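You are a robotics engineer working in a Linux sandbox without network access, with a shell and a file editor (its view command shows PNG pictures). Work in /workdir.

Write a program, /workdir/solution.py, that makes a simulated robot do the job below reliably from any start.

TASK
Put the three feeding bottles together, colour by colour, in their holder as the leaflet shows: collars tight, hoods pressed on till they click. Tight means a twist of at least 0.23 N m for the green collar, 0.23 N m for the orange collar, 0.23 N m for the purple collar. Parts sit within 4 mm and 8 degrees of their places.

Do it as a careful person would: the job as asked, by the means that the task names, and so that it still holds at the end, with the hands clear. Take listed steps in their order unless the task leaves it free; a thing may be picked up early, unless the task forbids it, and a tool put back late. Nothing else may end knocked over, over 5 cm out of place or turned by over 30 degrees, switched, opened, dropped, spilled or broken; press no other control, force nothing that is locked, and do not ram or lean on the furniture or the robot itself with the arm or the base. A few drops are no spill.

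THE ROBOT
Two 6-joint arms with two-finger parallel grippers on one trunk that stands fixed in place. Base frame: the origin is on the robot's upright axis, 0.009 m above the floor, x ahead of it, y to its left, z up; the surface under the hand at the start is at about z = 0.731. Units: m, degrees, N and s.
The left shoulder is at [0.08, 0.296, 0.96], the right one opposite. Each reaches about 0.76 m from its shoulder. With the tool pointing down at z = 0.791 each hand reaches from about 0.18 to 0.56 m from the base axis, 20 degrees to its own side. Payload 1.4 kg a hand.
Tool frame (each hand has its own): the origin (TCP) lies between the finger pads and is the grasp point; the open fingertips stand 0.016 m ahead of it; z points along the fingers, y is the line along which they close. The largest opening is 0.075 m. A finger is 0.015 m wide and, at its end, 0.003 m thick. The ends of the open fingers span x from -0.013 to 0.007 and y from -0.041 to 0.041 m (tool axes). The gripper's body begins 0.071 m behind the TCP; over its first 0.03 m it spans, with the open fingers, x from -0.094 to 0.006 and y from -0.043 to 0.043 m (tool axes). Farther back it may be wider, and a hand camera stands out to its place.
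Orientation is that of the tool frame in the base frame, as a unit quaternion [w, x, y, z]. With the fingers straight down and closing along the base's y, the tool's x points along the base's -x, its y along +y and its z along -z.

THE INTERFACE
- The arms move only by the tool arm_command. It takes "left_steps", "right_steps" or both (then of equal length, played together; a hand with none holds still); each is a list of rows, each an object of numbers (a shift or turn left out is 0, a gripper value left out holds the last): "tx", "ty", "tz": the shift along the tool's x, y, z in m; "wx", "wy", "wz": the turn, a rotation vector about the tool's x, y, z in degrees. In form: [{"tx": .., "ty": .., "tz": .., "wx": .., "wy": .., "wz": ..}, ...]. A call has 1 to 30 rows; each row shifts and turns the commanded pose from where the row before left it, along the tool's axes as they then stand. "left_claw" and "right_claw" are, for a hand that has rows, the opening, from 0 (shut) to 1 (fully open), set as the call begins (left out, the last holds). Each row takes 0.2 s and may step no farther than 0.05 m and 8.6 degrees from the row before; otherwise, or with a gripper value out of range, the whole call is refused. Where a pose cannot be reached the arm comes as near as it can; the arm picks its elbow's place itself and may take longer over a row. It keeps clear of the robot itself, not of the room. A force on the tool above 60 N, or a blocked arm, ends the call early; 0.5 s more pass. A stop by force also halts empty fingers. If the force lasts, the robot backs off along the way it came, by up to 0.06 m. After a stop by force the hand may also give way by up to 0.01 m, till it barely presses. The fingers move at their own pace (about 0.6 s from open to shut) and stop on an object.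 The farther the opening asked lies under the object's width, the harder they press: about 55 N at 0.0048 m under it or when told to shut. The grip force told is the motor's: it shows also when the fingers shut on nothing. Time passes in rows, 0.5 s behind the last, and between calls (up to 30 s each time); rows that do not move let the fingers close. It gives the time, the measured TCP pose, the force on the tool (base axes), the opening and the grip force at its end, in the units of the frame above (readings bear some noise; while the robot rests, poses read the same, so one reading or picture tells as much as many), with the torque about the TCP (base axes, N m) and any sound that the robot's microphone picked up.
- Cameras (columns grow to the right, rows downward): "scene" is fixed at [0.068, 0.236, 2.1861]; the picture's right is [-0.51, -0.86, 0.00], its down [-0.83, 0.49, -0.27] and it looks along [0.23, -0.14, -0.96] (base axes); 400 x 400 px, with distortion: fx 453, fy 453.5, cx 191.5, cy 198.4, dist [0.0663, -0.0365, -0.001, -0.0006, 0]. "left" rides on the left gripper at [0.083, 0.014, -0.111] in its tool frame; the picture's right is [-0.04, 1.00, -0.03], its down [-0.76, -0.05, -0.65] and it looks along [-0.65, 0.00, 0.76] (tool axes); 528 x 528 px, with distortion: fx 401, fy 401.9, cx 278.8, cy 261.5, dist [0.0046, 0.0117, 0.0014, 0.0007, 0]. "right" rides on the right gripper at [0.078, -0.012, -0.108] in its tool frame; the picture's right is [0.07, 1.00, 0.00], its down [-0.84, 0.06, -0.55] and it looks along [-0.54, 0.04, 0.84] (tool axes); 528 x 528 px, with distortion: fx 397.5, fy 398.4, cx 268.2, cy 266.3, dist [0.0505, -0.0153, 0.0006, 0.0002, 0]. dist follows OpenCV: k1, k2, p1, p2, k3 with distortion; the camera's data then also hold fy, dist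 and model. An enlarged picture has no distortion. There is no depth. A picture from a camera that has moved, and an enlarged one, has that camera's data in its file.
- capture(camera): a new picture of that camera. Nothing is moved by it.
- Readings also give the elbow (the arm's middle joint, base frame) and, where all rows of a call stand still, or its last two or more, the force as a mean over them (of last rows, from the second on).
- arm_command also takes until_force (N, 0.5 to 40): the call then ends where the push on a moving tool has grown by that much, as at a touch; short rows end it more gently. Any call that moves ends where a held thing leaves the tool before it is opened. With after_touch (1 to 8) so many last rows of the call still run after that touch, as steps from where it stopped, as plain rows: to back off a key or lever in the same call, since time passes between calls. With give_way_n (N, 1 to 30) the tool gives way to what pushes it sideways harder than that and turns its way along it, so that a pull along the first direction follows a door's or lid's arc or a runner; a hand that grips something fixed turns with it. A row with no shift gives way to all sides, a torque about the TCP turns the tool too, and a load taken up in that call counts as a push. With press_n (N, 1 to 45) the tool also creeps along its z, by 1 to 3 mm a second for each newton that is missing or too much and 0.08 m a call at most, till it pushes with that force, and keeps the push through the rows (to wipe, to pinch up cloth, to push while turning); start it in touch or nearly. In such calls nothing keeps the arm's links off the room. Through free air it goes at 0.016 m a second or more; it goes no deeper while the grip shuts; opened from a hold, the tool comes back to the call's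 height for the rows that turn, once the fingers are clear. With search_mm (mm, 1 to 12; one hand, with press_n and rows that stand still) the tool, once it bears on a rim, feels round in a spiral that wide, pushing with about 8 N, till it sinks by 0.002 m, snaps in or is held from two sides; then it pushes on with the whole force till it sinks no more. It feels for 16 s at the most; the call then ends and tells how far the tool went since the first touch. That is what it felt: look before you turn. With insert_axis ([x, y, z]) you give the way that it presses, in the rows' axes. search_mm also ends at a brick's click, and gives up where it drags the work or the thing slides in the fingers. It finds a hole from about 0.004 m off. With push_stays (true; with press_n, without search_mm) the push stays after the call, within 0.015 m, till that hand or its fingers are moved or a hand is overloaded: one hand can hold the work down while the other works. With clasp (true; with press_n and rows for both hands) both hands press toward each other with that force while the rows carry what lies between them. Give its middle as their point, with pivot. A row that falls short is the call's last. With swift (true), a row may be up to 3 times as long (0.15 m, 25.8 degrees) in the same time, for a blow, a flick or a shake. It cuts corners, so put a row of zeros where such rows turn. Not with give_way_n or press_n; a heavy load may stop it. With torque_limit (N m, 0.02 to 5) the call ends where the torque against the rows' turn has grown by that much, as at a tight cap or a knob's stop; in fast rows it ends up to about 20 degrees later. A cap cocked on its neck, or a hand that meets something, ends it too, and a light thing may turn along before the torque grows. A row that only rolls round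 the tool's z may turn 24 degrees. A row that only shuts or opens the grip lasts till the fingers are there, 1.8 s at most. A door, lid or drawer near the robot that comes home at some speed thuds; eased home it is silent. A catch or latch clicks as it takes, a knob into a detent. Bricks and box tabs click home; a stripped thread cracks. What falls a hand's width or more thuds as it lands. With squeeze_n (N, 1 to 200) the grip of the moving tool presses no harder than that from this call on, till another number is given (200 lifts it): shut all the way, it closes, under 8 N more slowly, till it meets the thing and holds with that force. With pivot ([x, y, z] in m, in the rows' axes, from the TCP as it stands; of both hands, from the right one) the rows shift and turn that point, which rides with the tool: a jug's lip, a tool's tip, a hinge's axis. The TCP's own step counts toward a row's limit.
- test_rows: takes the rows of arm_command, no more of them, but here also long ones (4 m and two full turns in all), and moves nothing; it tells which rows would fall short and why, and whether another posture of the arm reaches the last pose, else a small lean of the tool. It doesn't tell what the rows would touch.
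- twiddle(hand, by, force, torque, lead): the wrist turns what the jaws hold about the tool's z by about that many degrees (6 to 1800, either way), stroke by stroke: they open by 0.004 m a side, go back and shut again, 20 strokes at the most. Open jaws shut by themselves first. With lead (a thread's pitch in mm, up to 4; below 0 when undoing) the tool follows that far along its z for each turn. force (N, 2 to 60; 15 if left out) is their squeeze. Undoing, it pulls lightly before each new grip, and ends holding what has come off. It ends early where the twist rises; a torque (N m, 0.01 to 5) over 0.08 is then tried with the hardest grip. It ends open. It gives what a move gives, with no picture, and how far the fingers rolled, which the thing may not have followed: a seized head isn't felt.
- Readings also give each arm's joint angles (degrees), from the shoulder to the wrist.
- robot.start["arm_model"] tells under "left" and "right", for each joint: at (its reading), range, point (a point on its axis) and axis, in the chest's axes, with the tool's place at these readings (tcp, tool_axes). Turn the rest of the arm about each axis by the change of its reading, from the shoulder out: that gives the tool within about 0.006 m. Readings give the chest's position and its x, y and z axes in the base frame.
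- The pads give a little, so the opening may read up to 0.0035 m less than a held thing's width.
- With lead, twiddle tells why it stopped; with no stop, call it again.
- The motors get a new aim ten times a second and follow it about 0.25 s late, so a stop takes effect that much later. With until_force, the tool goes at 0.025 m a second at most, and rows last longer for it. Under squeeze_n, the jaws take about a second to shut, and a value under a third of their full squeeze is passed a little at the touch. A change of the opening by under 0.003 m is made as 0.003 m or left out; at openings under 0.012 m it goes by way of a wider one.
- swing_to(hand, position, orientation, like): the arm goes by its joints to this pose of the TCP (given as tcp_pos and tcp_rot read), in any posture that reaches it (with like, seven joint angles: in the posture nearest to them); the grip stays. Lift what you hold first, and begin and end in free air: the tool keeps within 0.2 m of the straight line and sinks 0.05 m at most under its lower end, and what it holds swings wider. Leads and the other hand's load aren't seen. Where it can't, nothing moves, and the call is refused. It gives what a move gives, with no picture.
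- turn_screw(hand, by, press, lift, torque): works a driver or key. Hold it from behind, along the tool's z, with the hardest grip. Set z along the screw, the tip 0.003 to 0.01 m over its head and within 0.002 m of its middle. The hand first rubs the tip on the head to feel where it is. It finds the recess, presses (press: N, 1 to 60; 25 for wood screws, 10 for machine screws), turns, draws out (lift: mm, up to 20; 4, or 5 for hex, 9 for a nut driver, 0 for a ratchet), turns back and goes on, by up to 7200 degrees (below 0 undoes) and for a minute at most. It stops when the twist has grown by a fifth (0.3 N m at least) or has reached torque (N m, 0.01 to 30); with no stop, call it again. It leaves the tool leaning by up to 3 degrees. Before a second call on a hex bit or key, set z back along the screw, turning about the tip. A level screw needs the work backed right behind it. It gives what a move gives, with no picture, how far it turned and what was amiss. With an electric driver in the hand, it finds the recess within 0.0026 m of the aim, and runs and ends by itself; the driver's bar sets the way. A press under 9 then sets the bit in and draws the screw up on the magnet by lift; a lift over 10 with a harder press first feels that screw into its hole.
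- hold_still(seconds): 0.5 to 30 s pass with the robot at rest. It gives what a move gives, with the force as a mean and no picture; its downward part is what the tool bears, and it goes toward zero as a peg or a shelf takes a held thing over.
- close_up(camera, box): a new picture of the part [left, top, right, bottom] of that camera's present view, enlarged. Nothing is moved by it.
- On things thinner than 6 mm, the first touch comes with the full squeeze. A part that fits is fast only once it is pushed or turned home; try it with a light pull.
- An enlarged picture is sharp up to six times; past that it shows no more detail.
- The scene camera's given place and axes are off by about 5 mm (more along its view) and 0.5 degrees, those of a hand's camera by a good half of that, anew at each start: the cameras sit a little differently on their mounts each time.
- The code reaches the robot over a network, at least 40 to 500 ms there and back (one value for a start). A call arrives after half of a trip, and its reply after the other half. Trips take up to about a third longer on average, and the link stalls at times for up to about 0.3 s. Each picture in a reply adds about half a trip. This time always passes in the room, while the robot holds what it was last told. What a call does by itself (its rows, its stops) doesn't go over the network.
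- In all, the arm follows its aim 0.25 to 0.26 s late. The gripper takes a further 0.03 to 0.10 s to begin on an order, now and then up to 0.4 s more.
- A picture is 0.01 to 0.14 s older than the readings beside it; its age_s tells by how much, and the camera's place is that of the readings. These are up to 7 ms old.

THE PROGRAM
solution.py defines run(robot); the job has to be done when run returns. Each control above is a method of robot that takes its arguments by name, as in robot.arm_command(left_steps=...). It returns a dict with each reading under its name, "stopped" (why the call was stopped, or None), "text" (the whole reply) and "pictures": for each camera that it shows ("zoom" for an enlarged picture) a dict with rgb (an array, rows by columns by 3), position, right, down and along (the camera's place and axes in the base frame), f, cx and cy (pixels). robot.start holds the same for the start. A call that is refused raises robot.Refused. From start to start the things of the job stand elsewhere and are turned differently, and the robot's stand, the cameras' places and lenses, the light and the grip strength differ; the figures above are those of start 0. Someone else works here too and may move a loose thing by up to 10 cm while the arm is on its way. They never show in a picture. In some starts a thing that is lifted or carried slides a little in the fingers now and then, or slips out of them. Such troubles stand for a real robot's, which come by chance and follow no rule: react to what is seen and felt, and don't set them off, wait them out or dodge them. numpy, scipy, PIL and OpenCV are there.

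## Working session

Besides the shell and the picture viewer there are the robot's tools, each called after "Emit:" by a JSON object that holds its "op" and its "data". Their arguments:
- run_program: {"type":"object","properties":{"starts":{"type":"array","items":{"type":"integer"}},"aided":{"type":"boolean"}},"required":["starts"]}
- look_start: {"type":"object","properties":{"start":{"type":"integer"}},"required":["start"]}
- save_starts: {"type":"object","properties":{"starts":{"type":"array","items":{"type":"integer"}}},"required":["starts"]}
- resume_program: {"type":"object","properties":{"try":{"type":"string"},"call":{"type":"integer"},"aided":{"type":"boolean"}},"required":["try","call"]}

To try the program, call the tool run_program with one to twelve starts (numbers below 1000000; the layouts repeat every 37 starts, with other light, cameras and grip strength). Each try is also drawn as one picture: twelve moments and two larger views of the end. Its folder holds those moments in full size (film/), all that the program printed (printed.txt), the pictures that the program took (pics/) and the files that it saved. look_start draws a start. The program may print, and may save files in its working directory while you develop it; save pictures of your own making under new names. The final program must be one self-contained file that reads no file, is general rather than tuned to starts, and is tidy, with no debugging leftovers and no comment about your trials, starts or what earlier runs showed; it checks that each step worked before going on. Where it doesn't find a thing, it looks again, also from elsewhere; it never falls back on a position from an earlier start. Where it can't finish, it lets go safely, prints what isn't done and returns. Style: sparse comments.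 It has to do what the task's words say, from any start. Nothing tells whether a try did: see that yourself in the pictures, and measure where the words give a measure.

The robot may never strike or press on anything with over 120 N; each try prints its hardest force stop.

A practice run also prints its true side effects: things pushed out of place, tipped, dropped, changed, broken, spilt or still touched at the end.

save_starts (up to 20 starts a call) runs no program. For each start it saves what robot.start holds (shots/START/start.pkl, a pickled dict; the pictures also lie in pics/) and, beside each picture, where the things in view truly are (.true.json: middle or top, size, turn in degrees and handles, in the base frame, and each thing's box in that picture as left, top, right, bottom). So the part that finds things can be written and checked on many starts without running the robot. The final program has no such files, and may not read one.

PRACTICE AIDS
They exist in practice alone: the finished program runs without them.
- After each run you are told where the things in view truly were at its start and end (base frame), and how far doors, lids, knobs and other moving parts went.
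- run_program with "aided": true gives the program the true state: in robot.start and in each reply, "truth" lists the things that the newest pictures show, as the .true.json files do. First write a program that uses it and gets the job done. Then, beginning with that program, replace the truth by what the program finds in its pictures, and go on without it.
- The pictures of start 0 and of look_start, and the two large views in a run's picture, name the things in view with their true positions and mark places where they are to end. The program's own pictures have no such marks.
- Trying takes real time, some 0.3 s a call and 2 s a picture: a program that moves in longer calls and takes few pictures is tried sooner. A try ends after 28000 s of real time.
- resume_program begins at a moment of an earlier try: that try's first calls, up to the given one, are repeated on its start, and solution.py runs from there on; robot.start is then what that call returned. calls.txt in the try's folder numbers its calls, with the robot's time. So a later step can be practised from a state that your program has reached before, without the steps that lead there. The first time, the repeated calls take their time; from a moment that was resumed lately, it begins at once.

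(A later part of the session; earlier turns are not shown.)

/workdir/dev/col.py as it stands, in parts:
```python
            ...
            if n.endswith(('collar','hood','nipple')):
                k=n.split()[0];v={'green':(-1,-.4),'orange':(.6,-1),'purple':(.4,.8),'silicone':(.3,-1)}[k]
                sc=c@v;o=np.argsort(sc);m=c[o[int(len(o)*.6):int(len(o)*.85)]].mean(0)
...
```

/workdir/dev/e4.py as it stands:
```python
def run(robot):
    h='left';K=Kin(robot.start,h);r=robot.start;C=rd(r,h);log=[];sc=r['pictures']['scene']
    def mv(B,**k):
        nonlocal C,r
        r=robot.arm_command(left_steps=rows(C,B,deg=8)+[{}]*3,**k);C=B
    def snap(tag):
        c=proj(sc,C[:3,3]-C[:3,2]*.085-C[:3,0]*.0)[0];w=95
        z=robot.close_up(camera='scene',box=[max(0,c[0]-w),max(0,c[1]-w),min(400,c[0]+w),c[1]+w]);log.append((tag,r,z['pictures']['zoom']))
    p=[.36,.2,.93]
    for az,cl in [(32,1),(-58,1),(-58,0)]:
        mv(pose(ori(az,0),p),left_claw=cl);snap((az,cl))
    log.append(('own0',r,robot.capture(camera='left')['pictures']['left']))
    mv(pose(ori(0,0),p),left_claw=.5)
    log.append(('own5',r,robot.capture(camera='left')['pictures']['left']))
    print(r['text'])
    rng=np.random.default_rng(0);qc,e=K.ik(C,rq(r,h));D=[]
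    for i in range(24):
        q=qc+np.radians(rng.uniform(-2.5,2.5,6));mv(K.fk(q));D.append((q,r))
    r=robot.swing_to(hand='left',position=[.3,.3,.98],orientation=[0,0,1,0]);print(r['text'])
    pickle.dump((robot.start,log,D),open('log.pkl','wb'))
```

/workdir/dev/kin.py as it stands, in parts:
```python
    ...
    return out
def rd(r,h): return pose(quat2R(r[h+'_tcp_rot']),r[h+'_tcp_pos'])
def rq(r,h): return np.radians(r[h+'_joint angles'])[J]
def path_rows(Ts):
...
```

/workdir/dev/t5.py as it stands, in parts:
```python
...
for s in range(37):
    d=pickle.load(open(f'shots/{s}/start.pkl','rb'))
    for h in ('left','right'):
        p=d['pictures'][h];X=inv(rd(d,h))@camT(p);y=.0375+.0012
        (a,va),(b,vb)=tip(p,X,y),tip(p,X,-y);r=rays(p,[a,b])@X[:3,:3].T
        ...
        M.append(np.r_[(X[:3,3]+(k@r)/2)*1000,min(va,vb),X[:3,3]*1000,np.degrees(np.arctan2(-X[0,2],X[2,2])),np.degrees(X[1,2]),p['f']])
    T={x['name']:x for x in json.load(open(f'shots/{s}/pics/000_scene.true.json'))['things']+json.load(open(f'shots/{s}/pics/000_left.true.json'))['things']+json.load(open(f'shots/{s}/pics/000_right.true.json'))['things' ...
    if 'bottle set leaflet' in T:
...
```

```bash
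mkdir -p /workdir/src; cd /workdir/src; cat > a_geometry.py <<'E'
"""Assembles three feeding bottles in their holder: bottles, nipples, collars, hoods."""
import cv2
import numpy as np
from scipy.ndimage import gaussian_filter1d, uniform_filter1d
from scipy.spatial.transform import Rotation

DEG = np.pi / 180
UP = np.array([0.0, 0.0, 1.0])
COLOURS = ("green", "orange", "purple")


class Trouble(Exception):
    """A step did not work."""


# ---------------------------------------------------------------- geometry

def unit(v):
    return v / np.maximum(np.linalg.norm(v, axis=-1, keepdims=True), 1e-12)


def rot(v):
    return cv2.Rodrigues(np.asarray(v, float))[0]


def rotvec(R):
    return Rotation.from_matrix(R).as_rotvec()


def pose(p=(0, 0, 0), R=np.eye(3)):
    T = np.eye(4)
    T[:3, :3], T[:3, 3] = R, p
    return T


def inv(T):
    return pose(-T[:3, :3].T @ T[:3, 3], T[:3, :3].T)


def apply(T, X):
    return np.asarray(X) @ T[:3, :3].T + T[:3, 3]


def turned(T, w, about):
    """T turned by the rotation vector w about a point."""
    return pose(about - rot(w) @ about, rot(w)) @ T


def swing(a, b):
    """The shortest rotation vector that takes direction a to b."""
    c = np.cross(a, b)
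    n = np.linalg.norm(c)
    if n < 1e-9:
        return np.zeros(3) if a @ b > 0 else np.pi * unit(np.cross(a, [1, 0.3, 0]))
    return c / n * np.arctan2(n, a @ b)


def flat(a, b):
    return np.hypot(a[0] - b[0], a[1] - b[1])


# ---------------------------------------------------------------- kinematics

FLIP = np.diag([-1.0, 1.0, -1.0])
LINKS = np.array([[0, 0, 0], [0.02, 0, 0], [0, 0, 0.264], [0.245, 0, 0.06], [0, 0, -0.074], [0, 0, 0]])
AXES = np.eye(3)[[2, 1, 1, 1, 0, 2]]
ZERO = np.array([0, 0, 90, 90, 0, 0]) * DEG
TOOL = pose([-0.044, 0, -0.1663], FLIP)
LOW = np.array([-120, -60, 35, -85, -85, -115]) * DEG
HIGH = np.array([120, 110, 160, 86, 85, 115]) * DEG


def chain(base, q):
    """The tool pose, and a point and the direction of each joint's axis."""
    T, points, axes = pose(base), [], []
    for link, axis, angle in zip(LINKS, AXES, q - ZERO):
        T = T @ pose(link, rot(axis * angle))
        points.append(T[:3, 3])
        axes.append(T[:3, :3] @ axis)
    return T @ TOOL, np.array(points), np.array(axes)


def inverse(base, T):
    """Joint angles for one or many tool poses."""
    W = T @ inv(TOOL)
    x, y, z = np.moveaxis(W[..., :3, 3] - base, -1, 0)
    yaw = np.arctan2(y, x)
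    c, s = np.cos(yaw)[..., None], np.sin(yaw)[..., None]
    out, side = c * W[..., 0, :3] + s * W[..., 1, :3], c * W[..., 1, :3] - s * W[..., 0, :3]
    pitch = np.arctan2(out[..., 2], W[..., 2, 2])
    r = np.hypot(x, y) - LINKS[1, 0] - LINKS[4, 2] * np.sin(pitch)
    z = z - LINKS[4, 2] * np.cos(pitch)
    a, b = LINKS[2, 2], np.linalg.norm(LINKS[3])
    bend = np.arccos(np.clip((r * r + z * z - a * a - b * b) / (2 * a * b), -1, 1))
    shoulder = np.arctan2(r, z) - np.arctan2(b * np.sin(bend), a + b * np.cos(bend))
    elbow = bend + np.arctan2(LINKS[3, 2], LINKS[3, 0])
    return np.stack([yaw, shoulder, elbow, pitch + np.pi - shoulder - elbow,
                     -np.arcsin(np.clip(side[..., 2], -1, 1)), np.arctan2(side[..., 0], side[..., 1])], -1)


def slack(q):
    return np.minimum(q - LOW, HIGH - q).min(-1)


def jacobian(base, q):
    T, points, axes = chain(base, q)
    return np.vstack([np.cross(axes, T[:3, 3] - points).T, axes.T])


def gravity_torque(base, q):
    T, points, axes = chain(base, q)
    centres = np.vstack([(points[:-1] + points[1:]) / 2, apply(T, [-0.035, 0, -0.095])])
    weights = np.triu(np.ones((6, 6))) * [0, 12, 9, 4.5, 4, 6]
    return -np.cross(axes, weights @ centres - weights.sum(1)[:, None] * points)[:, 2]


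def attitude(heading, tilt, roll=0.0):
    """Fingers down, leaning forward by tilt toward the heading; they close level if roll is 0."""
    return rot(UP * heading) @ rot([0, -tilt, 0]) @ FLIP @ rot(UP * roll)


E
cat > b_vision.py <<'E'
# ---------------------------------------------------------------- outlines in pictures

class Shape:
    """A solid of revolution at nominal size; its profile (radius, height in mm) runs up the outside."""

    def __init__(self, profile, painted=None, creases=()):
        self.p = p = np.array(profile, float) / 1000
        self.radius, self.height = p.max(0)
        self.middle = UP * self.height / 2
        self.solid = cv2.fillPoly(np.zeros((600, 200), np.uint8), [np.int32(np.round(p * 5000 + [0, 10]))], 1)
        self.d = d = unit(np.diff(p, axis=0))
        self.n = n = d[:, ::-1] * [1, -1]
        faces = np.arange(len(d))
        self.paint = np.isin(faces, faces if painted is None else painted)
        self.crease = np.isin(faces, creases)
        self.convex = (n * np.roll(d, 1, 0)).sum(1) > 0.01
        counts = np.maximum(1, np.linalg.norm(np.diff(p, axis=0), axis=1) / 0.002).astype(int)
        self.along = np.concatenate([i + (np.arange(m) + 0.5) / m for i, m in enumerate(counts)])
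        self.around = np.array([(i, a) for i in faces[1:]
                                for a in np.linspace(0, 2 * np.pi, int(p[i, 0] * 3000), endpoint=False)])

    def inside(self, X):
        return self.solid[np.clip(X[..., 2] * 5000 + 10.5, 0, 599).astype(int),
                          np.clip(np.hypot(X[..., 0], X[..., 1]) * 5000 + 0.5, 0, 199).astype(int)] > 0

    def blocks(self, X, D):
        return self.inside(X + np.arange(0.001, 0.08, 0.001)[:, None, None] * D).any(0)

    @staticmethod
    def spun(rz, angle):
        return np.c_[rz[:, 0] * np.cos(angle), rz[:, 0] * np.sin(angle), rz[:, 1]]

    def points(self, at, angle):
        return self.spun(np.array([np.interp(at, np.arange(len(self.p)), v) for v in self.p.T]).T, angle)

    def outline(self, eye):
        """Visible edge points, their outward normals across the view, and which of them bound the colour."""
        rho, n = np.hypot(*eye[:2]), self.n
        k = n[:, 1] * (eye[2] - self.p[:-1, 1]) - n[:, 0] * self.p[:-1, 0]
        flank = np.repeat(self.along[(np.abs(k) < n[:, 0] * rho)[self.along.astype(int)]], 2)
        f = flank.astype(int)
        fa = np.arccos(-k[f] / n[f, 0] / rho) * (-1) ** np.arange(len(f))
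        i, a = self.around[:, 0].astype(int), self.around[:, 1]
        below, above = (n[j, 0] * rho * np.cos(a) + k[j] > 0 for j in (i - 1, i))
        rim = (below != above) & self.convex[i]
        border = (below & above) * (1 * self.paint[i - 1] - self.paint[i])
        keep = rim | (border != 0) | (below & above & self.crease[i])
        paint = np.r_[self.paint[f], (rim & self.paint[i - below] | (border != 0))[keep]]
        i, border = i[keep], np.r_[0 * f, border[keep]]
        at, a = np.r_[flank, i], np.r_[fa, a[keep]] + np.arctan2(eye[1], eye[0])
        X = self.points(at, a)
        N = self.spun(np.r_[n[f], unit(n[i - 1] + n[i])], a)
        D = unit(eye - X)
        M = unit(np.cross(D, np.r_[self.spun(self.d[f], a[:len(f)]), np.cross(UP, X[len(f):])]))
        M *= np.sign(np.where(border, M[:, 2] * border, (M * N).sum(1)))[:, None]
        shown = ~self.blocks(X + 0.0005 * N, D)
        paint &= (border != 0) | ~self.blocks(X + 0.0012 * M, -D)
        self.last = np.c_[at, a][shown]  #DEV
        return X[shown], M[shown], paint[shown]

    def skin(self, eye):
        """Points spread over the visible coloured surface, and the area that each shows."""
        at = self.along[self.paint[self.along.astype(int)]]
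        at, a = np.repeat(at, 12), np.arange(12 * len(at)) * 0.53
        X, N = self.points(at, a), self.spun(self.n[at.astype(int)], a)
        area = (unit(eye - X) * N).sum(1) * np.hypot(X[:, 0], X[:, 1])
        shown = (area > 0) & ~self.blocks(X + 0.0005 * N, unit(eye - X))
        return X[shown], area[shown]


SHAPES = {
    "ring": Shape([(28, 0), (32, 0), (32, 22), (30.5, 22), (25.5, 19), (25.5, 0), (28, 0)], creases=(2, 4)),
    "bottle": Shape([(0, 0), (23.2, 0), (25, 1.8), (25, 54), (25, 71.9), (25, 73.7), (19.1, 84.2), (19.1, 100),
                     (15.9, 100), (15.9, 85), (0, 85)], painted=(3,), creases=(8,)),
    "nipple": Shape([(0, 4), (18.5, 4), (18.5, 6), (12.8, 6), (12.8, 17), (12.2, 21), (10.5, 24.4), (7.9, 26.8),
                     (5, 27.8), (5.6, 35), (4.8, 39.6), (0, 41.2)]),
    "collar": Shape([(20, 0), (24.2, 0), (24.2, 14.4), (21.5, 14.4), (21.5, 20), (13.3, 20), (13.3, 15), (20, 15)],
                    creases=(4, 5)),
    "hood": Shape([(0, 0), (24.05, 0), (24.05, 37.7), (23.7, 39.8), (22.8, 41.6), (20.5, 43.1), (10, 44.7), (0, 45.3)]),
}
KEYS = {"green": (-1, 0.95, 0.05), "orange": (0.9, -0.45, -0.45), "purple": (0.3, -1.25, 0.95),
        "cream": (0.9, 0.4, -1.3)}
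FINGER = np.array([(0.007, 0, 0.016), (0.007, 0.003, 0.016), (-0.007, 0, 0.016), (-0.007, 0.003, 0.016),
                   (0.008, 0, -0.06), (0.008, 0.025, -0.055), (-0.095, 0, -0.05), (-0.095, 0.025, -0.055)])
FINGERTIP = np.array([0.007, 0.0012, 0.0145])


def keyed(rgb, colour):
    """How strongly pixels show a colour, whatever their brightness."""
    return np.log(rgb + 12) @ np.float32(KEYS[colour])


def camera_pose(pic):
    return pose(pic["position"], rot(rotvec(np.array([pic["right"], pic["down"], pic["along"]]).T)))


class Match:
    """A shape fitted to a picture: pose T in the camera frame, edge points X and their planes of sight N."""

    def __init__(self, T, X=(), N=(), w=(), quality=0.0, shown=0.0):
        self.T, self.X, self.N, self.w, self.quality, self.shown = T, X, N, w, quality, shown


class Picture:
    """A hand camera's picture. Poses here are in its frame, with lengths divided by the set's scale."""

    def __init__(self, pic, mount, opening):
        self.img = np.float32(pic["rgb"])
        self.size = np.array(self.img.shape[1::-1])
        self.f = np.array([pic["f"], pic.get("fy", pic["f"])])
        self.c = np.array([pic["cx"], pic["cy"]])
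        self.dist = np.array(pic.get("dist", np.zeros(5)), float)
        self.slopes = {}
        self.free = np.ones(self.img.shape[:2], np.uint8)
        body = [(x, y, z) for x in (0.004, -0.09) for y in (-0.06, 0.06) for z in (-0.058, -0.1)]
        for part in (body, FINGER + [0, opening / 2, 0], (FINGER + [0, opening / 2, 0]) * [1, -1, 1]):
            cv2.fillConvexPoly(self.free, cv2.convexHull(np.int32(self.project(apply(inv(mount), part)))), 0)
        self.free = cv2.erode(self.free, np.ones((9, 9), np.uint8), borderValue=0)

    def project(self, x):
        u, v = np.moveaxis(x[..., :2] / np.maximum(x[..., 2:], 1e-3), -1, 0)
        k1, k2, p1, p2, k3 = self.dist
        r = np.minimum(u * u + v * v, 1.3)
        g = 1 + r * (k1 + r * (k2 + r * k3)) + 2 * np.clip(p1 * v + p2 * u, -0.01, 0.01)
        return np.stack([u * g + p2 * r, v * g + p1 * r], -1) * self.f + self.c

    def rays(self, px):
        x = np.c_[(px - self.c) / self.f, np.ones(len(px))]
        for _ in range(4):
            x[:, :2] += (px - self.project(x)) / self.f
        return unit(x)

    def at(self, image, px):
        u, v = np.clip(np.round(px), 0, self.size - 1).astype(int).T
        return image[v, u]

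    def visible(self, shape, T, others=()):
        """The outline less what the fingers, the frame and other things hide, and the share that is left."""
        X, M, paint = shape.outline(inv(T)[:3, 3])
        x, m = apply(T, X), M @ T[:3, :3].T
        ok = self.open_to(x, others)
        self.last = shape.last[ok]  #DEV
        return X[ok], x[ok], m[ok], paint[ok], ok.mean() if len(ok) else 0.0

    def open_to(self, x, others):
        ok = (x[:, 2] > 0.03) & (self.at(self.free, self.project(x)) > 0)
        d, far = unit(x), np.linalg.norm(x, axis=1)
        for shape, T in others:
            c, r = apply(T, shape.middle), np.hypot(shape.radius, shape.height / 2)
            near = ok & (np.linalg.norm(np.cross(d, c), axis=1) < r)
            if near.any():
                t = np.minimum(d[near] @ c + np.arange(-r, r, 0.002)[:, None], far[near] - 0.003)
                ok[near] = ~shape.inside(apply(inv(T), t[..., None] * d[near])).any(0)
        return ok

    def scores(self, shape, colour, T, reach, others=()):
        """How well the outline fits when shifted by up to reach steps of two pixels."""
        if colour not in self.slopes:
            K = cv2.GaussianBlur(keyed(self.img, colour), (0, 0), 2.5)
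            g = (np.dstack(np.gradient(K)[::-1]) * -6 * self.free[..., None])[::2, ::2]
            self.slopes[colour] = np.pad(g / (np.linalg.norm(g, axis=2, keepdims=True) + 0.1),
                                         ((80, 80), (80, 80), (0, 0)))
        _, x, m, paint, shown = self.visible(shape, T, others)
        x, m = x[paint][::2], m[paint][::2]
        px = self.project(x)
        total = np.zeros((2 * reach + 1,) * 2, np.float32)
        for (u, v), n in zip(np.round(px / 2).astype(int) + 80, np.float32(unit(self.project(x + 1e-4 * m) - px))):
            total += np.maximum(self.slopes[colour][v - reach:v + reach + 1, u - reach:u + reach + 1] @ n, 0) ** 3
        return total / max(len(x), 20) * min(1, shown / 0.6)

    def shift(self, x, by):
        """The turn about the camera that shifts the point x in the picture."""
        return pose(R=rot(swing(unit(x), self.rays(self.project(x)[None] + by)[0])))

    def peaks(self, shape, colour, T, reach, others=(), count=1):
        S = self.scores(shape, colour, T, reach, others)
        for _ in range(count):
            _, score, _, where = cv2.minMaxLoc(S)
            cv2.circle(S, where, 8, 0, -1)
            c = apply(T, shape.middle)
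            yield score, pose(apply(self.shift(c, 2 * (np.array(where) - reach)), c) - c) @ T

    def edges(self, shape, colour, T, reach, others):
        """For each outline point, the best edge within reach pixels across it."""
        X, x, m, paint, shown = self.visible(shape, T, others)
        if paint.sum() < 12:
            return None
        px, tangent = self.project(x), unit(np.cross(m, x))
        t = unit(self.project(x + 1e-4 * tangent) - px)
        n = t[:, ::-1] * [-1, 1]
        k = np.arange(-reach - 4, reach + 4.1, 0.5)
        line = px[:, None] + k[:, None] * n[:, None]
        rgb = sum(cv2.remap(self.img, np.float32(line + j * t[:, None]), None, cv2.INTER_LINEAR,
                            borderMode=cv2.BORDER_REPLICATE) for j in (-1, 0, 1)) / 3
        G = 2 * np.linalg.norm(gaussian_filter1d(rgb, 1.5, axis=1, order=1), axis=2)
        K = uniform_filter1d(keyed(rgb, colour), 3, axis=1)
        inner, outer = np.roll(K, 4, 1), np.roll(K, -4, 1)
        own = max(np.median(K[paint].max(1)), 0.2)
        coloured = np.clip((inner - outer) / 0.2, 0, 1) * np.clip((inner / own - 0.3) / 0.25, 0, 1)
        W = G / (G + 5) * np.where(paint[:, None], coloured, 1)
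        W *= (G >= np.roll(G, 1, 1)) & (G > np.roll(G, -1, 1)) & (np.abs(k) <= reach)
        i, j = np.arange(len(W)), np.argmax(W * np.exp(-0.5 * (k / reach) ** 2), 1).clip(1, len(k) - 2)
        a, b, c = G[i, j - 1], G[i, j], G[i, j + 1]
        found = k[j] + np.clip(0.25 * (c - a) / np.maximum(2 * b - a - c, 1e-3), -0.5, 0.5)
        N = unit(np.cross(self.rays(px + found[:, None] * n), tangent))
        return X, N, W[i, j], paint, own, shown

    def misses(self, match, T):
        """Pixel misses of a match's edges at the pose T, and their slopes by shift and turn."""
        x = match.X @ T[:3, :3].T
        per = self.f[0] / np.linalg.norm(x + T[:3, 3], axis=1)
        return (match.N * (x + T[:3, 3])).sum(1) * per, np.c_[match.N, np.cross(x, match.N)] * per[:, None]

    def fit(self, shape, colour, T, others=(), lean=0.01, reaches=(6, 4, 2.5, 2)):
        """Draws the pose onto the edges; lean is how far the given axis may be off."""
        axis = T[:3, 2]
        for reach in reaches:
            found = self.edges(shape, colour, T, reach, others)
            if found is None:
                return Match(T)
            X, N, strength, paint, own, shown = found
            match = Match(T, X, N, shown=shown)
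            match.idx = self.last  #DEV
            for _ in range(4):
                r, J = self.misses(match, T)
                match.w = strength ** 2 / (1 + (r / (0.3 * reach)) ** 2) ** 2
                H, g = normal_equations(J, r, match.w)
                H += np.diag([1e4] * 3 + [lean ** -2] * 3)
                H[3:, 3:] += 1e8 * np.outer(T[:3, 2], T[:3, 2])
                g[3:] += swing(axis, T[:3, 2]) / lean ** 2
                step = -np.linalg.solve(H, g)
                match.T = T = pose(T[:3, 3] + step[:3], rot(step[3:]) @ T[:3, :3])
        good = (np.abs(self.misses(match, T)[0]) < 1.2) & (strength > 0.15)
        skin, area = shape.skin(inv(T)[:3, 3])
        area = area * self.open_to(apply(T, skin), others)
        filled = area @ (keyed(self.at(self.img, self.project(apply(T, skin))), colour) > 0.35 * own)
        match.quality = np.average(good, weights=1 + paint) * filled / (area.sum() + 1e-9)
        match.good = good  #DEV
        return match

    def find(self, shape, colour, T, reach, others=(), lean=0.01):
        """The best match within reach pixels of a pose."""
        guesses = [T] + [G for _, G in self.peaks(shape, colour, T, min(int(reach / 2), 78), others, 2)]
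        return max((self.fit(shape, colour, G, others, lean) for G in guesses),
                   key=lambda m: m.quality * min(1, m.shown / 0.4))

    def fingertips(self, mount, opening):
        """The shift of the camera on its mount that the two fingertips show, and how surely."""
        dark = np.log(cv2.GaussianBlur(self.img, (0, 0), 0.7).max(2) + 15)
        rays, sure, half = [], [], opening / 2 + FINGERTIP[1]
        for side in (1, -1):
            corners = np.array([(0, 0, 0), (0, -1.2, 0), (0, 1.2, 0), (0, 4, -14), (-12, 3, -14), (-12, -1.2, 0)])
            px = self.project(apply(inv(mount), (FINGERTIP + [0, opening / 2, 0] + corners / 1000) * [1, side, 1]))
            hull = cv2.convexHull(np.int32((px - px[0] + [14.5, 9.5]) * 8))
            mask = cv2.resize(cv2.fillConvexPoly(np.ones((192, 232), np.float32), hull, 0), (29, 24),
                              interpolation=cv2.INTER_AREA)
            patch = cv2.getRectSubPix(dark, (89, 84), (px[0, 0], px[0, 1] + 2.5))
            S = cv2.matchTemplate(patch, cv2.GaussianBlur(mask, (0, 0), 1), cv2.TM_CCOEFF_NORMED)
            _, score, _, where = cv2.minMaxLoc(cv2.resize(S, None, fx=5, fy=5, interpolation=cv2.INTER_CUBIC))
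            rays.append(mount[:3, :3] @ self.rays(px[:1] - 30 + (np.array(where) - 2) / 5)[0])
            sure.append(score)
        far = np.linalg.lstsq(np.c_[rays[0], -rays[1]], [0, 2 * half, 0], rcond=None)[0]
        return FINGERTIP * [1, 0, 1] - mount[:3, 3] - far @ rays / 2, min(sure)


def normal_equations(J, r, w):
    """Of a weighted edge fit, allowing for a blur that swells or shrinks the whole outline a little."""
    mean, total = w @ J, w.sum() + 1 / 0.25 ** 2
    return J.T @ (J * w[:, None]) - np.outer(mean, mean) / total, J.T @ (w * r) - mean * (w @ r) / total


E
cat > c_world.py <<'E'
# ---------------------------------------------------------------- the map and the arms' true geometry

LEVELS = {"tray": 0.0, "table": -0.004, "holder": 0.0043}
PLAY = np.array([0.2, 0.1, 0.08, 0.12, 0.15, 0.12]) * DEG


class Unknown:
    """Numbers to be estimated, with the spread of their prior."""

    def __init__(self, value, spread):
        self.x = np.array(value, float)
        self.prior, self.spread = self.x.copy(), np.array(spread, float)


class Thing:
    """A part during one stay at one place. Only those with a level stand upright there and serve as landmarks."""

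    def __init__(self, kind, colour, T, level=None):
        self.kind, self.colour, self.shape, self.level = kind, colour, SHAPES[kind], level
        self.place = Unknown(T[:3, 3], [1.0] * 3)
        self.R = T[:3, :3] if level is None else np.eye(3)

    def __str__(self):
        return self.kind if self.kind == "nipple" else f"{self.colour} {self.kind}"

    @property
    def p(self):
        return self.place.x

    @property
    def T(self):
        return pose(self.p, self.R)

    @property
    def middle(self):
        return apply(self.T, self.shape.middle)


class Calibration:
    """How an arm truly stands at given readings: joint offsets, base shift and turn, sag and camera mount."""

    def __init__(self, base, mount):
        self.base, self.given_mount, self.tips = base, mount, []
        self.error = Unknown(np.zeros(20), np.r_[np.array([1, 1, 1.5, 3, 3, 3]) * DEG, [0.01] * 3,
                                                 np.array([0.4, 1.2, 0.2]) * DEG, np.array([0.04, 0.25]) * DEG,
                                                 [0.003] * 3, [0.4 * DEG] * 3])
        self.error.x[12:14] = self.error.prior[12:14] = np.array([0.05, 0.45]) * DEG

    def note_fingertips(self, shift, sure):
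        if sure > 0.8 and np.abs(shift).max() < 0.012:
            self.tips.append(shift)
            self.error.prior[14:17] = np.median(self.tips, 0)
            self.error.spread[14:17] = 0.0006 if len(self.tips) > 2 else 0.002

    @property
    def mount(self):
        return pose(self.error.x[14:17], rot(self.error.x[17:20])) @ self.given_mount

    @property
    def stand(self):
        return pose(self.error.x[6:9]) @ turned(np.eye(4), self.error.x[9:12], self.base)

    def loads(self, q):
        return gravity_torque(self.base, q)[:, None] * np.repeat(np.eye(2), 3, 0)

    def offsets(self, q):
        return self.error.x[:6] + self.loads(q) @ self.error.x[12:14]

    def tool(self, q):
        return self.stand @ chain(self.base, q + self.offsets(q))[0]

    def joints(self, T):
        """The readings at which the tool truly has the pose T (or each of many similar poses)."""
        q = inverse(self.base, inv(self.stand) @ T)
        return q - self.offsets(np.median(q.reshape(-1, 6), 0))

    def camera(self, q):
        """The camera's pose, and its shift and turn (own axes) by the errors and by the joints' play."""
        tool, points, axes = chain(self.base, q + self.offsets(q))
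        C = tool @ self.mount

        def turn(axes, points):
            return np.c_[np.cross(axes, C[:3, 3] - points) @ C[:3, :3], axes @ C[:3, :3]].T

        def shift(axes):
            return np.c_[axes @ C[:3, :3], 0 * axes].T

        joints, own = turn(axes, points), tool[:3, :3].T
        return self.stand @ C, np.hstack([joints, shift(np.eye(3)), turn(np.eye(3), self.base),
                                          joints @ self.loads(q), shift(own), turn(own, tool[:3, 3]), joints])


class View:
    """A picture with the posture that it was taken in and the landmarks matched in it."""

    def __init__(self, world, cal, pic, opening):
        self.world, self.cal = world, cal
        self.read = inverse(cal.base, camera_pose(pic) @ inv(cal.given_mount))
        self.picture = Picture(pic, cal.mount, opening)
        self.play = Unknown(np.zeros(6), PLAY)
        self.matches = {}

    @property
    def tool(self):
        return self.cal.tool(self.read + self.play.x)

    @property
    def camera(self):
        return self.tool @ self.cal.mount

    def seen(self, T):
        T = inv(self.camera) @ T
        return pose(T[:3, 3] / self.world.scale, T[:3, :3])

    def placed(self, T):
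        return self.camera @ pose(T[:3, 3] * self.world.scale, T[:3, :3])

    def on_level(self, x, z):
        """Where the line of sight through x meets the height z."""
        C = self.camera
        d = C[:3, :3] @ unit(x)
        return C[:3, 3] + d * (z - C[2, 3]) / min(d[2], -0.05)

    def others(self, things):
        return [(t.shape, self.seen(t.T)) for t in things]


class World:
    def __init__(self):
        self.common = Unknown([1.0, 0.745], [0.06, 0.02])
        self.things, self.views = [], []

    @property
    def scale(self):
        return self.common.x[0]

    def height(self, level):
        return self.common.x[1] + LEVELS[level] * self.scale

    def all(self, kind, colour=None):
        return [t for t in self.things if t.kind == kind and colour in (None, t.colour)]

    def adjust(self, rounds=2, tolerance=1.0):
        """Bundle adjustment of the landmarks, the scale and both arms over all views."""
        marks = list(dict.fromkeys(t for v in self.views for t in v.matches))
        unknowns = [self.common, *dict.fromkeys(v.cal.error for v in self.views),
                    *(t.place for t in marks), *(v.play for v in self.views)]
        ends = np.cumsum([len(u.x) for u in unknowns])
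        index = {u: np.arange(e - len(u.x), e) for u, e in zip(unknowns, ends)}
        for _ in range(rounds):
            H = np.diag(np.concatenate([u.spread ** -2 for u in unknowns]))
            g = np.concatenate([(u.x - u.prior) / u.spread ** 2 for u in unknowns])
            for t in marks:
                i = np.r_[index[t.place][2], 0, 1]
                J = np.array([1, -LEVELS[t.level], -1]) / 0.0003
                r = (t.p[2] - self.height(t.level)) / 0.0003
                w = 1 / (1 + (r / 4 / tolerance) ** 2)
                H[np.ix_(i, i)] += w * np.outer(J, J)
                g[i] += w * J * r
            for v in self.views:
                C, moves = v.cal.camera(v.read + v.play.x)
                for t, match in v.matches.items():
                    T = inv(C) @ t.T
                    T[:3, 3] /= self.scale
                    r, J = v.picture.misses(match, T)
                    match.miss = np.sqrt(np.average(r * r, weights=match.w))
                    Hm, gm = normal_equations(J, r, match.w)
                    D = np.zeros((6, 30))
                    D[:3, :26] = np.cross(T[:3, 3], moves[3:].T).T - moves[:3] / self.scale
                    D[3:, :26] = -moves[3:]
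                    D[:3, 26:] = np.c_[C[:3, :3].T, -T[:3, 3]] / self.scale
                    i = np.r_[index[v.cal.error], index[v.play], index[t.place], 0]
                    w = 0.5 / (1 + (match.miss / tolerance) ** 2)
                    H[np.ix_(i, i)] += w * D.T @ Hm @ D
                    g[i] += w * D.T @ gm
            step = np.linalg.solve(H, g)
            for u in unknowns:
                u.x = u.x - step[index[u]]

    def prune(self):
        for v in self.views:
            v.matches = {t: m for t, m in v.matches.items() if m.miss < 1.5}

    def register(self, view, reach=10, extra=()):
        """Matches the landmarks where they are expected in a view and adjusts everything to it."""
        picture, things = view.picture, self.things + list(extra)
        others = view.others(things)
        marks = [i for i, t in enumerate(things) if t.level and picture.visible(*others[i])[-1] > 0.35]
        view.matches = {}
        if marks:
            total = sum(picture.scores(things[i].shape, things[i].colour, others[i][1], reach) for i in marks)
            by = 2 * (np.array(cv2.minMaxLoc(cv2.GaussianBlur(total, (0, 0), reach / 12))[3]) - reach)
            turn = picture.shift(np.mean([unit(others[i][1][:3, 3]) for i in marks], 0), by)
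            others = [(shape, turn @ T) for shape, T in others]
        for i in marks:
            shape, T = others[i]
            match = picture.fit(shape, things[i].colour, T, others[:i] + others[i + 1:],
                                reaches=(reach / 2, 3, 2, 2))
            if match.quality > 0.5 and match.shown > 0.3:
                view.matches[things[i]] = match
        if view not in self.views:
            self.views.append(view)
        self.adjust(1, 5)
        self.adjust(2)
        self.prune()

    def sweep(self, view, wanted):
        """Searches a whole view for upright things of the wanted kinds and colours."""
        picture, found = view.picture, []
        grid = np.array([(u, v) for u in range(44, picture.size[0], 88) for v in range(44, picture.size[1], 88)])
        for kind, colour in wanted:
            shape, peaks = SHAPES[kind], []
            level = "holder" if kind == "ring" else "tray"
            lift = shape.middle * self.scale

            def standing(x):
                return pose(view.on_level(x, self.height(level) + lift[2]) - lift)

            for ray in picture.rays(grid):
                if flat(standing(ray)[:3, 3], view.camera[:3, 3]) < 0.6:
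                    peaks += picture.peaks(shape, colour, view.seen(standing(ray)), 28, count=3)
            taken = []
            for score, T in sorted(peaks, key=lambda p: -p[0]):
                T = standing(apply(T, shape.middle))
                if score < 0.06 or len(taken) == (9 if kind == "nipple" else 4):
                    break
                if all(flat(T[:3, 3], p) > 0.012 for p in taken):
                    taken.append(T[:3, 3])
                    match = picture.fit(shape, colour, view.seen(T), lean=0.04)
                    T = standing(apply(match.T, shape.middle))
                    size = np.linalg.norm(view.seen(T)[:3, 3]) / np.linalg.norm(match.T[:3, 3])
                    if match.quality > 0.5 and match.shown > 0.55 and 0.85 < size < 1.17:
                        found.append((Thing(kind, colour, T, level), view, match))
        return found


E
cd ..; cat > dev/t6.py <<'E'
import pickle,time,sys
for f in 'a_geometry','b_vision','c_world': exec(open(f'src/{f}.py').read())
np.set_printoptions(precision=3,suppress=True,linewidth=200)
import json
W=[(k,c) for k in ('ring','bottle','collar','hood') for c in COLOURS]+[('nipple','cream')]
TP={};FP={};t0=time.time()
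for s in range(0,37,2):
    d=pickle.load(open(f'shots/{s}/start.pkl','rb'));tr=[]
    for x in json.load(open(f'shots/{s}/pics/000_scene.true.json'))['things']:
        n=x['name'].split();c=np.array(x['centre'])
        if n[-1]=='holder':
            a=np.radians(x['yaw']);tr+=[('ring',col,c+k*.078*x['size'][0]/.232*np.array([np.cos(a),np.sin(a),0])) for k,col in zip((-1,0,1),COLOURS)]
        else: tr.append((n[-1],n[0].replace('silicone','cream'),c))
    for h,y in (('left',.3),('right',-.3)):
        q=d[h+'_tcp_rot'];T=pose(d[h+'_tcp_pos'],Rotation.from_quat(q[1:]+q[:1]).as_matrix());base=np.array([.06,y,.96])
        if s==0: print(inverse(base,T)/DEG,d[h+'_joint angles'],chain(base,inverse(base,T))[0]-T)
        w=World();v=View(w,Calibration(base,inv(T)@camera_pose(d['pictures'][h])),d['pictures'][h],.075)
        for t,_,m in w.sweep(v,W):
            ok=any(k==t.kind and c==t.colour and flat(p,t.p)<.045 for k,c,p in tr);near=min(tr,key=lambda e:flat(e[2],t.p))
            (TP if ok else FP).setdefault(str(t),[]).append(round(float(m.quality),2) if ok else (s,round(float(m.quality),2),near[1][0]+near[0][0]))
print(time.time()-t0)
for k in sorted(TP): print(k,len(TP[k]),np.percentile(TP[k],[0,20,50]),'FP',sorted(FP.get(k,[]),key=lambda e:-e[1])[:7])
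E
python3 dev/t6.py
```

```text
[-12.611   8.569  91.692  79.503   0.522  12.267] [12.6, 8.6, 0.0, 91.7, 79.5, 90.4, 12.2] [[ 0. -0. -0. -0.]
 [-0. -0.  0.  0.]
 [ 0.  0.  0.  0.]
 [ 0.  0.  0.  0.]]
[-24.808   6.571  95.029  79.302  -0.786  23.885] [-24.8, 6.4, 0.0, 95.2, 79.2, 90.8, -23.9] [[-0.  0. -0.  0.]
 [-0.  0.  0.  0.]
 [ 0.  0. -0.  0.]
 [ 0.  0.  0.  0.]]
94.01965594291687
green bottle 3 [0.75  0.782 0.83 ] FP [(18, 0.62, 'gc'), (18, 0.61, 'gr'), (8, 0.59, 'or'), (0, 0.57, 'gr'), (12, 0.57, 'gc'), (4, 0.54, 'gr'), (8, 0.53, 'gr')]
green collar 11 [0.81 0.91 0.93] FP [(34, 0.88, 'gc'), (34, 0.67, 'oh'), (6, 0.62, 'gh'), (26, 0.62, 'or'), (30, 0.6, 'ct'), (32, 0.57, 'gh'), (30, 0.55, 'bl')]
green hood 6 [0.76  0.8   0.865] FP [(34, 0.99, 'ct'), (14, 0.61, 'oh'), (24, 0.61, 'ph'), (18, 0.52, 'gc')]
green ring 17 [0.6  0.67 0.73] FP [(22, 0.61, 'or')]
nipple 33 [0.69 0.87 0.94] FP [(30, 0.91, 'cn'), (8, 0.79, 'oh'), (10, 0.78, 'gr'), (2, 0.68, 'oc'), (8, 0.64, 'gr'), (8, 0.63, 'oh'), (26, 0.63, 'oh')]
orange bottle 8 [0.79  0.828 0.875] FP [(34, 0.71, 'pr'), (34, 0.7, 'gr'), (12, 0.68, 'oc'), (16, 0.63, 'or'), (12, 0.59, 'ct'), (18, 0.57, 'or'), (2, 0.56, 'oc')]
orange collar 7 [0.81  0.864 0.89 ] FP [(30, 0.76, 'bl'), (28, 0.62, 'pc'), (26, 0.61, 'oh'), (12, 0.6, 'oh'), (16, 0.6, 'pc'), (30, 0.6, 'pr'), (28, 0.58, 'oh')]
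orange hood 6 [0.72 0.73 0.88] FP [(4, 0.6, 'oc'), (32, 0.52, 'or')]
orange ring 13 [0.77  0.874 0.91 ] FP [(34, 0.88, 'or')]
purple bottle 4 [0.69  0.774 0.845] FP [(4, 0.63, 'pr'), (28, 0.63, 'pr'), (36, 0.62, 'or'), (2, 0.61, 'oc'), (8, 0.61, 'pr'), (18, 0.58, 'pr'), (6, 0.57, 'pr')]
purple collar 12 [0.82  0.862 0.92 ] FP [(10, 0.52, 'ph'), (20, 0.52, 'ph'), (22, 0.51, 'oh')]
purple hood 4 [0.71  0.716 0.78 ] FP []
purple ring 12 [0.72  0.776 0.825] FP [(34, 0.88, 'pr')]
```

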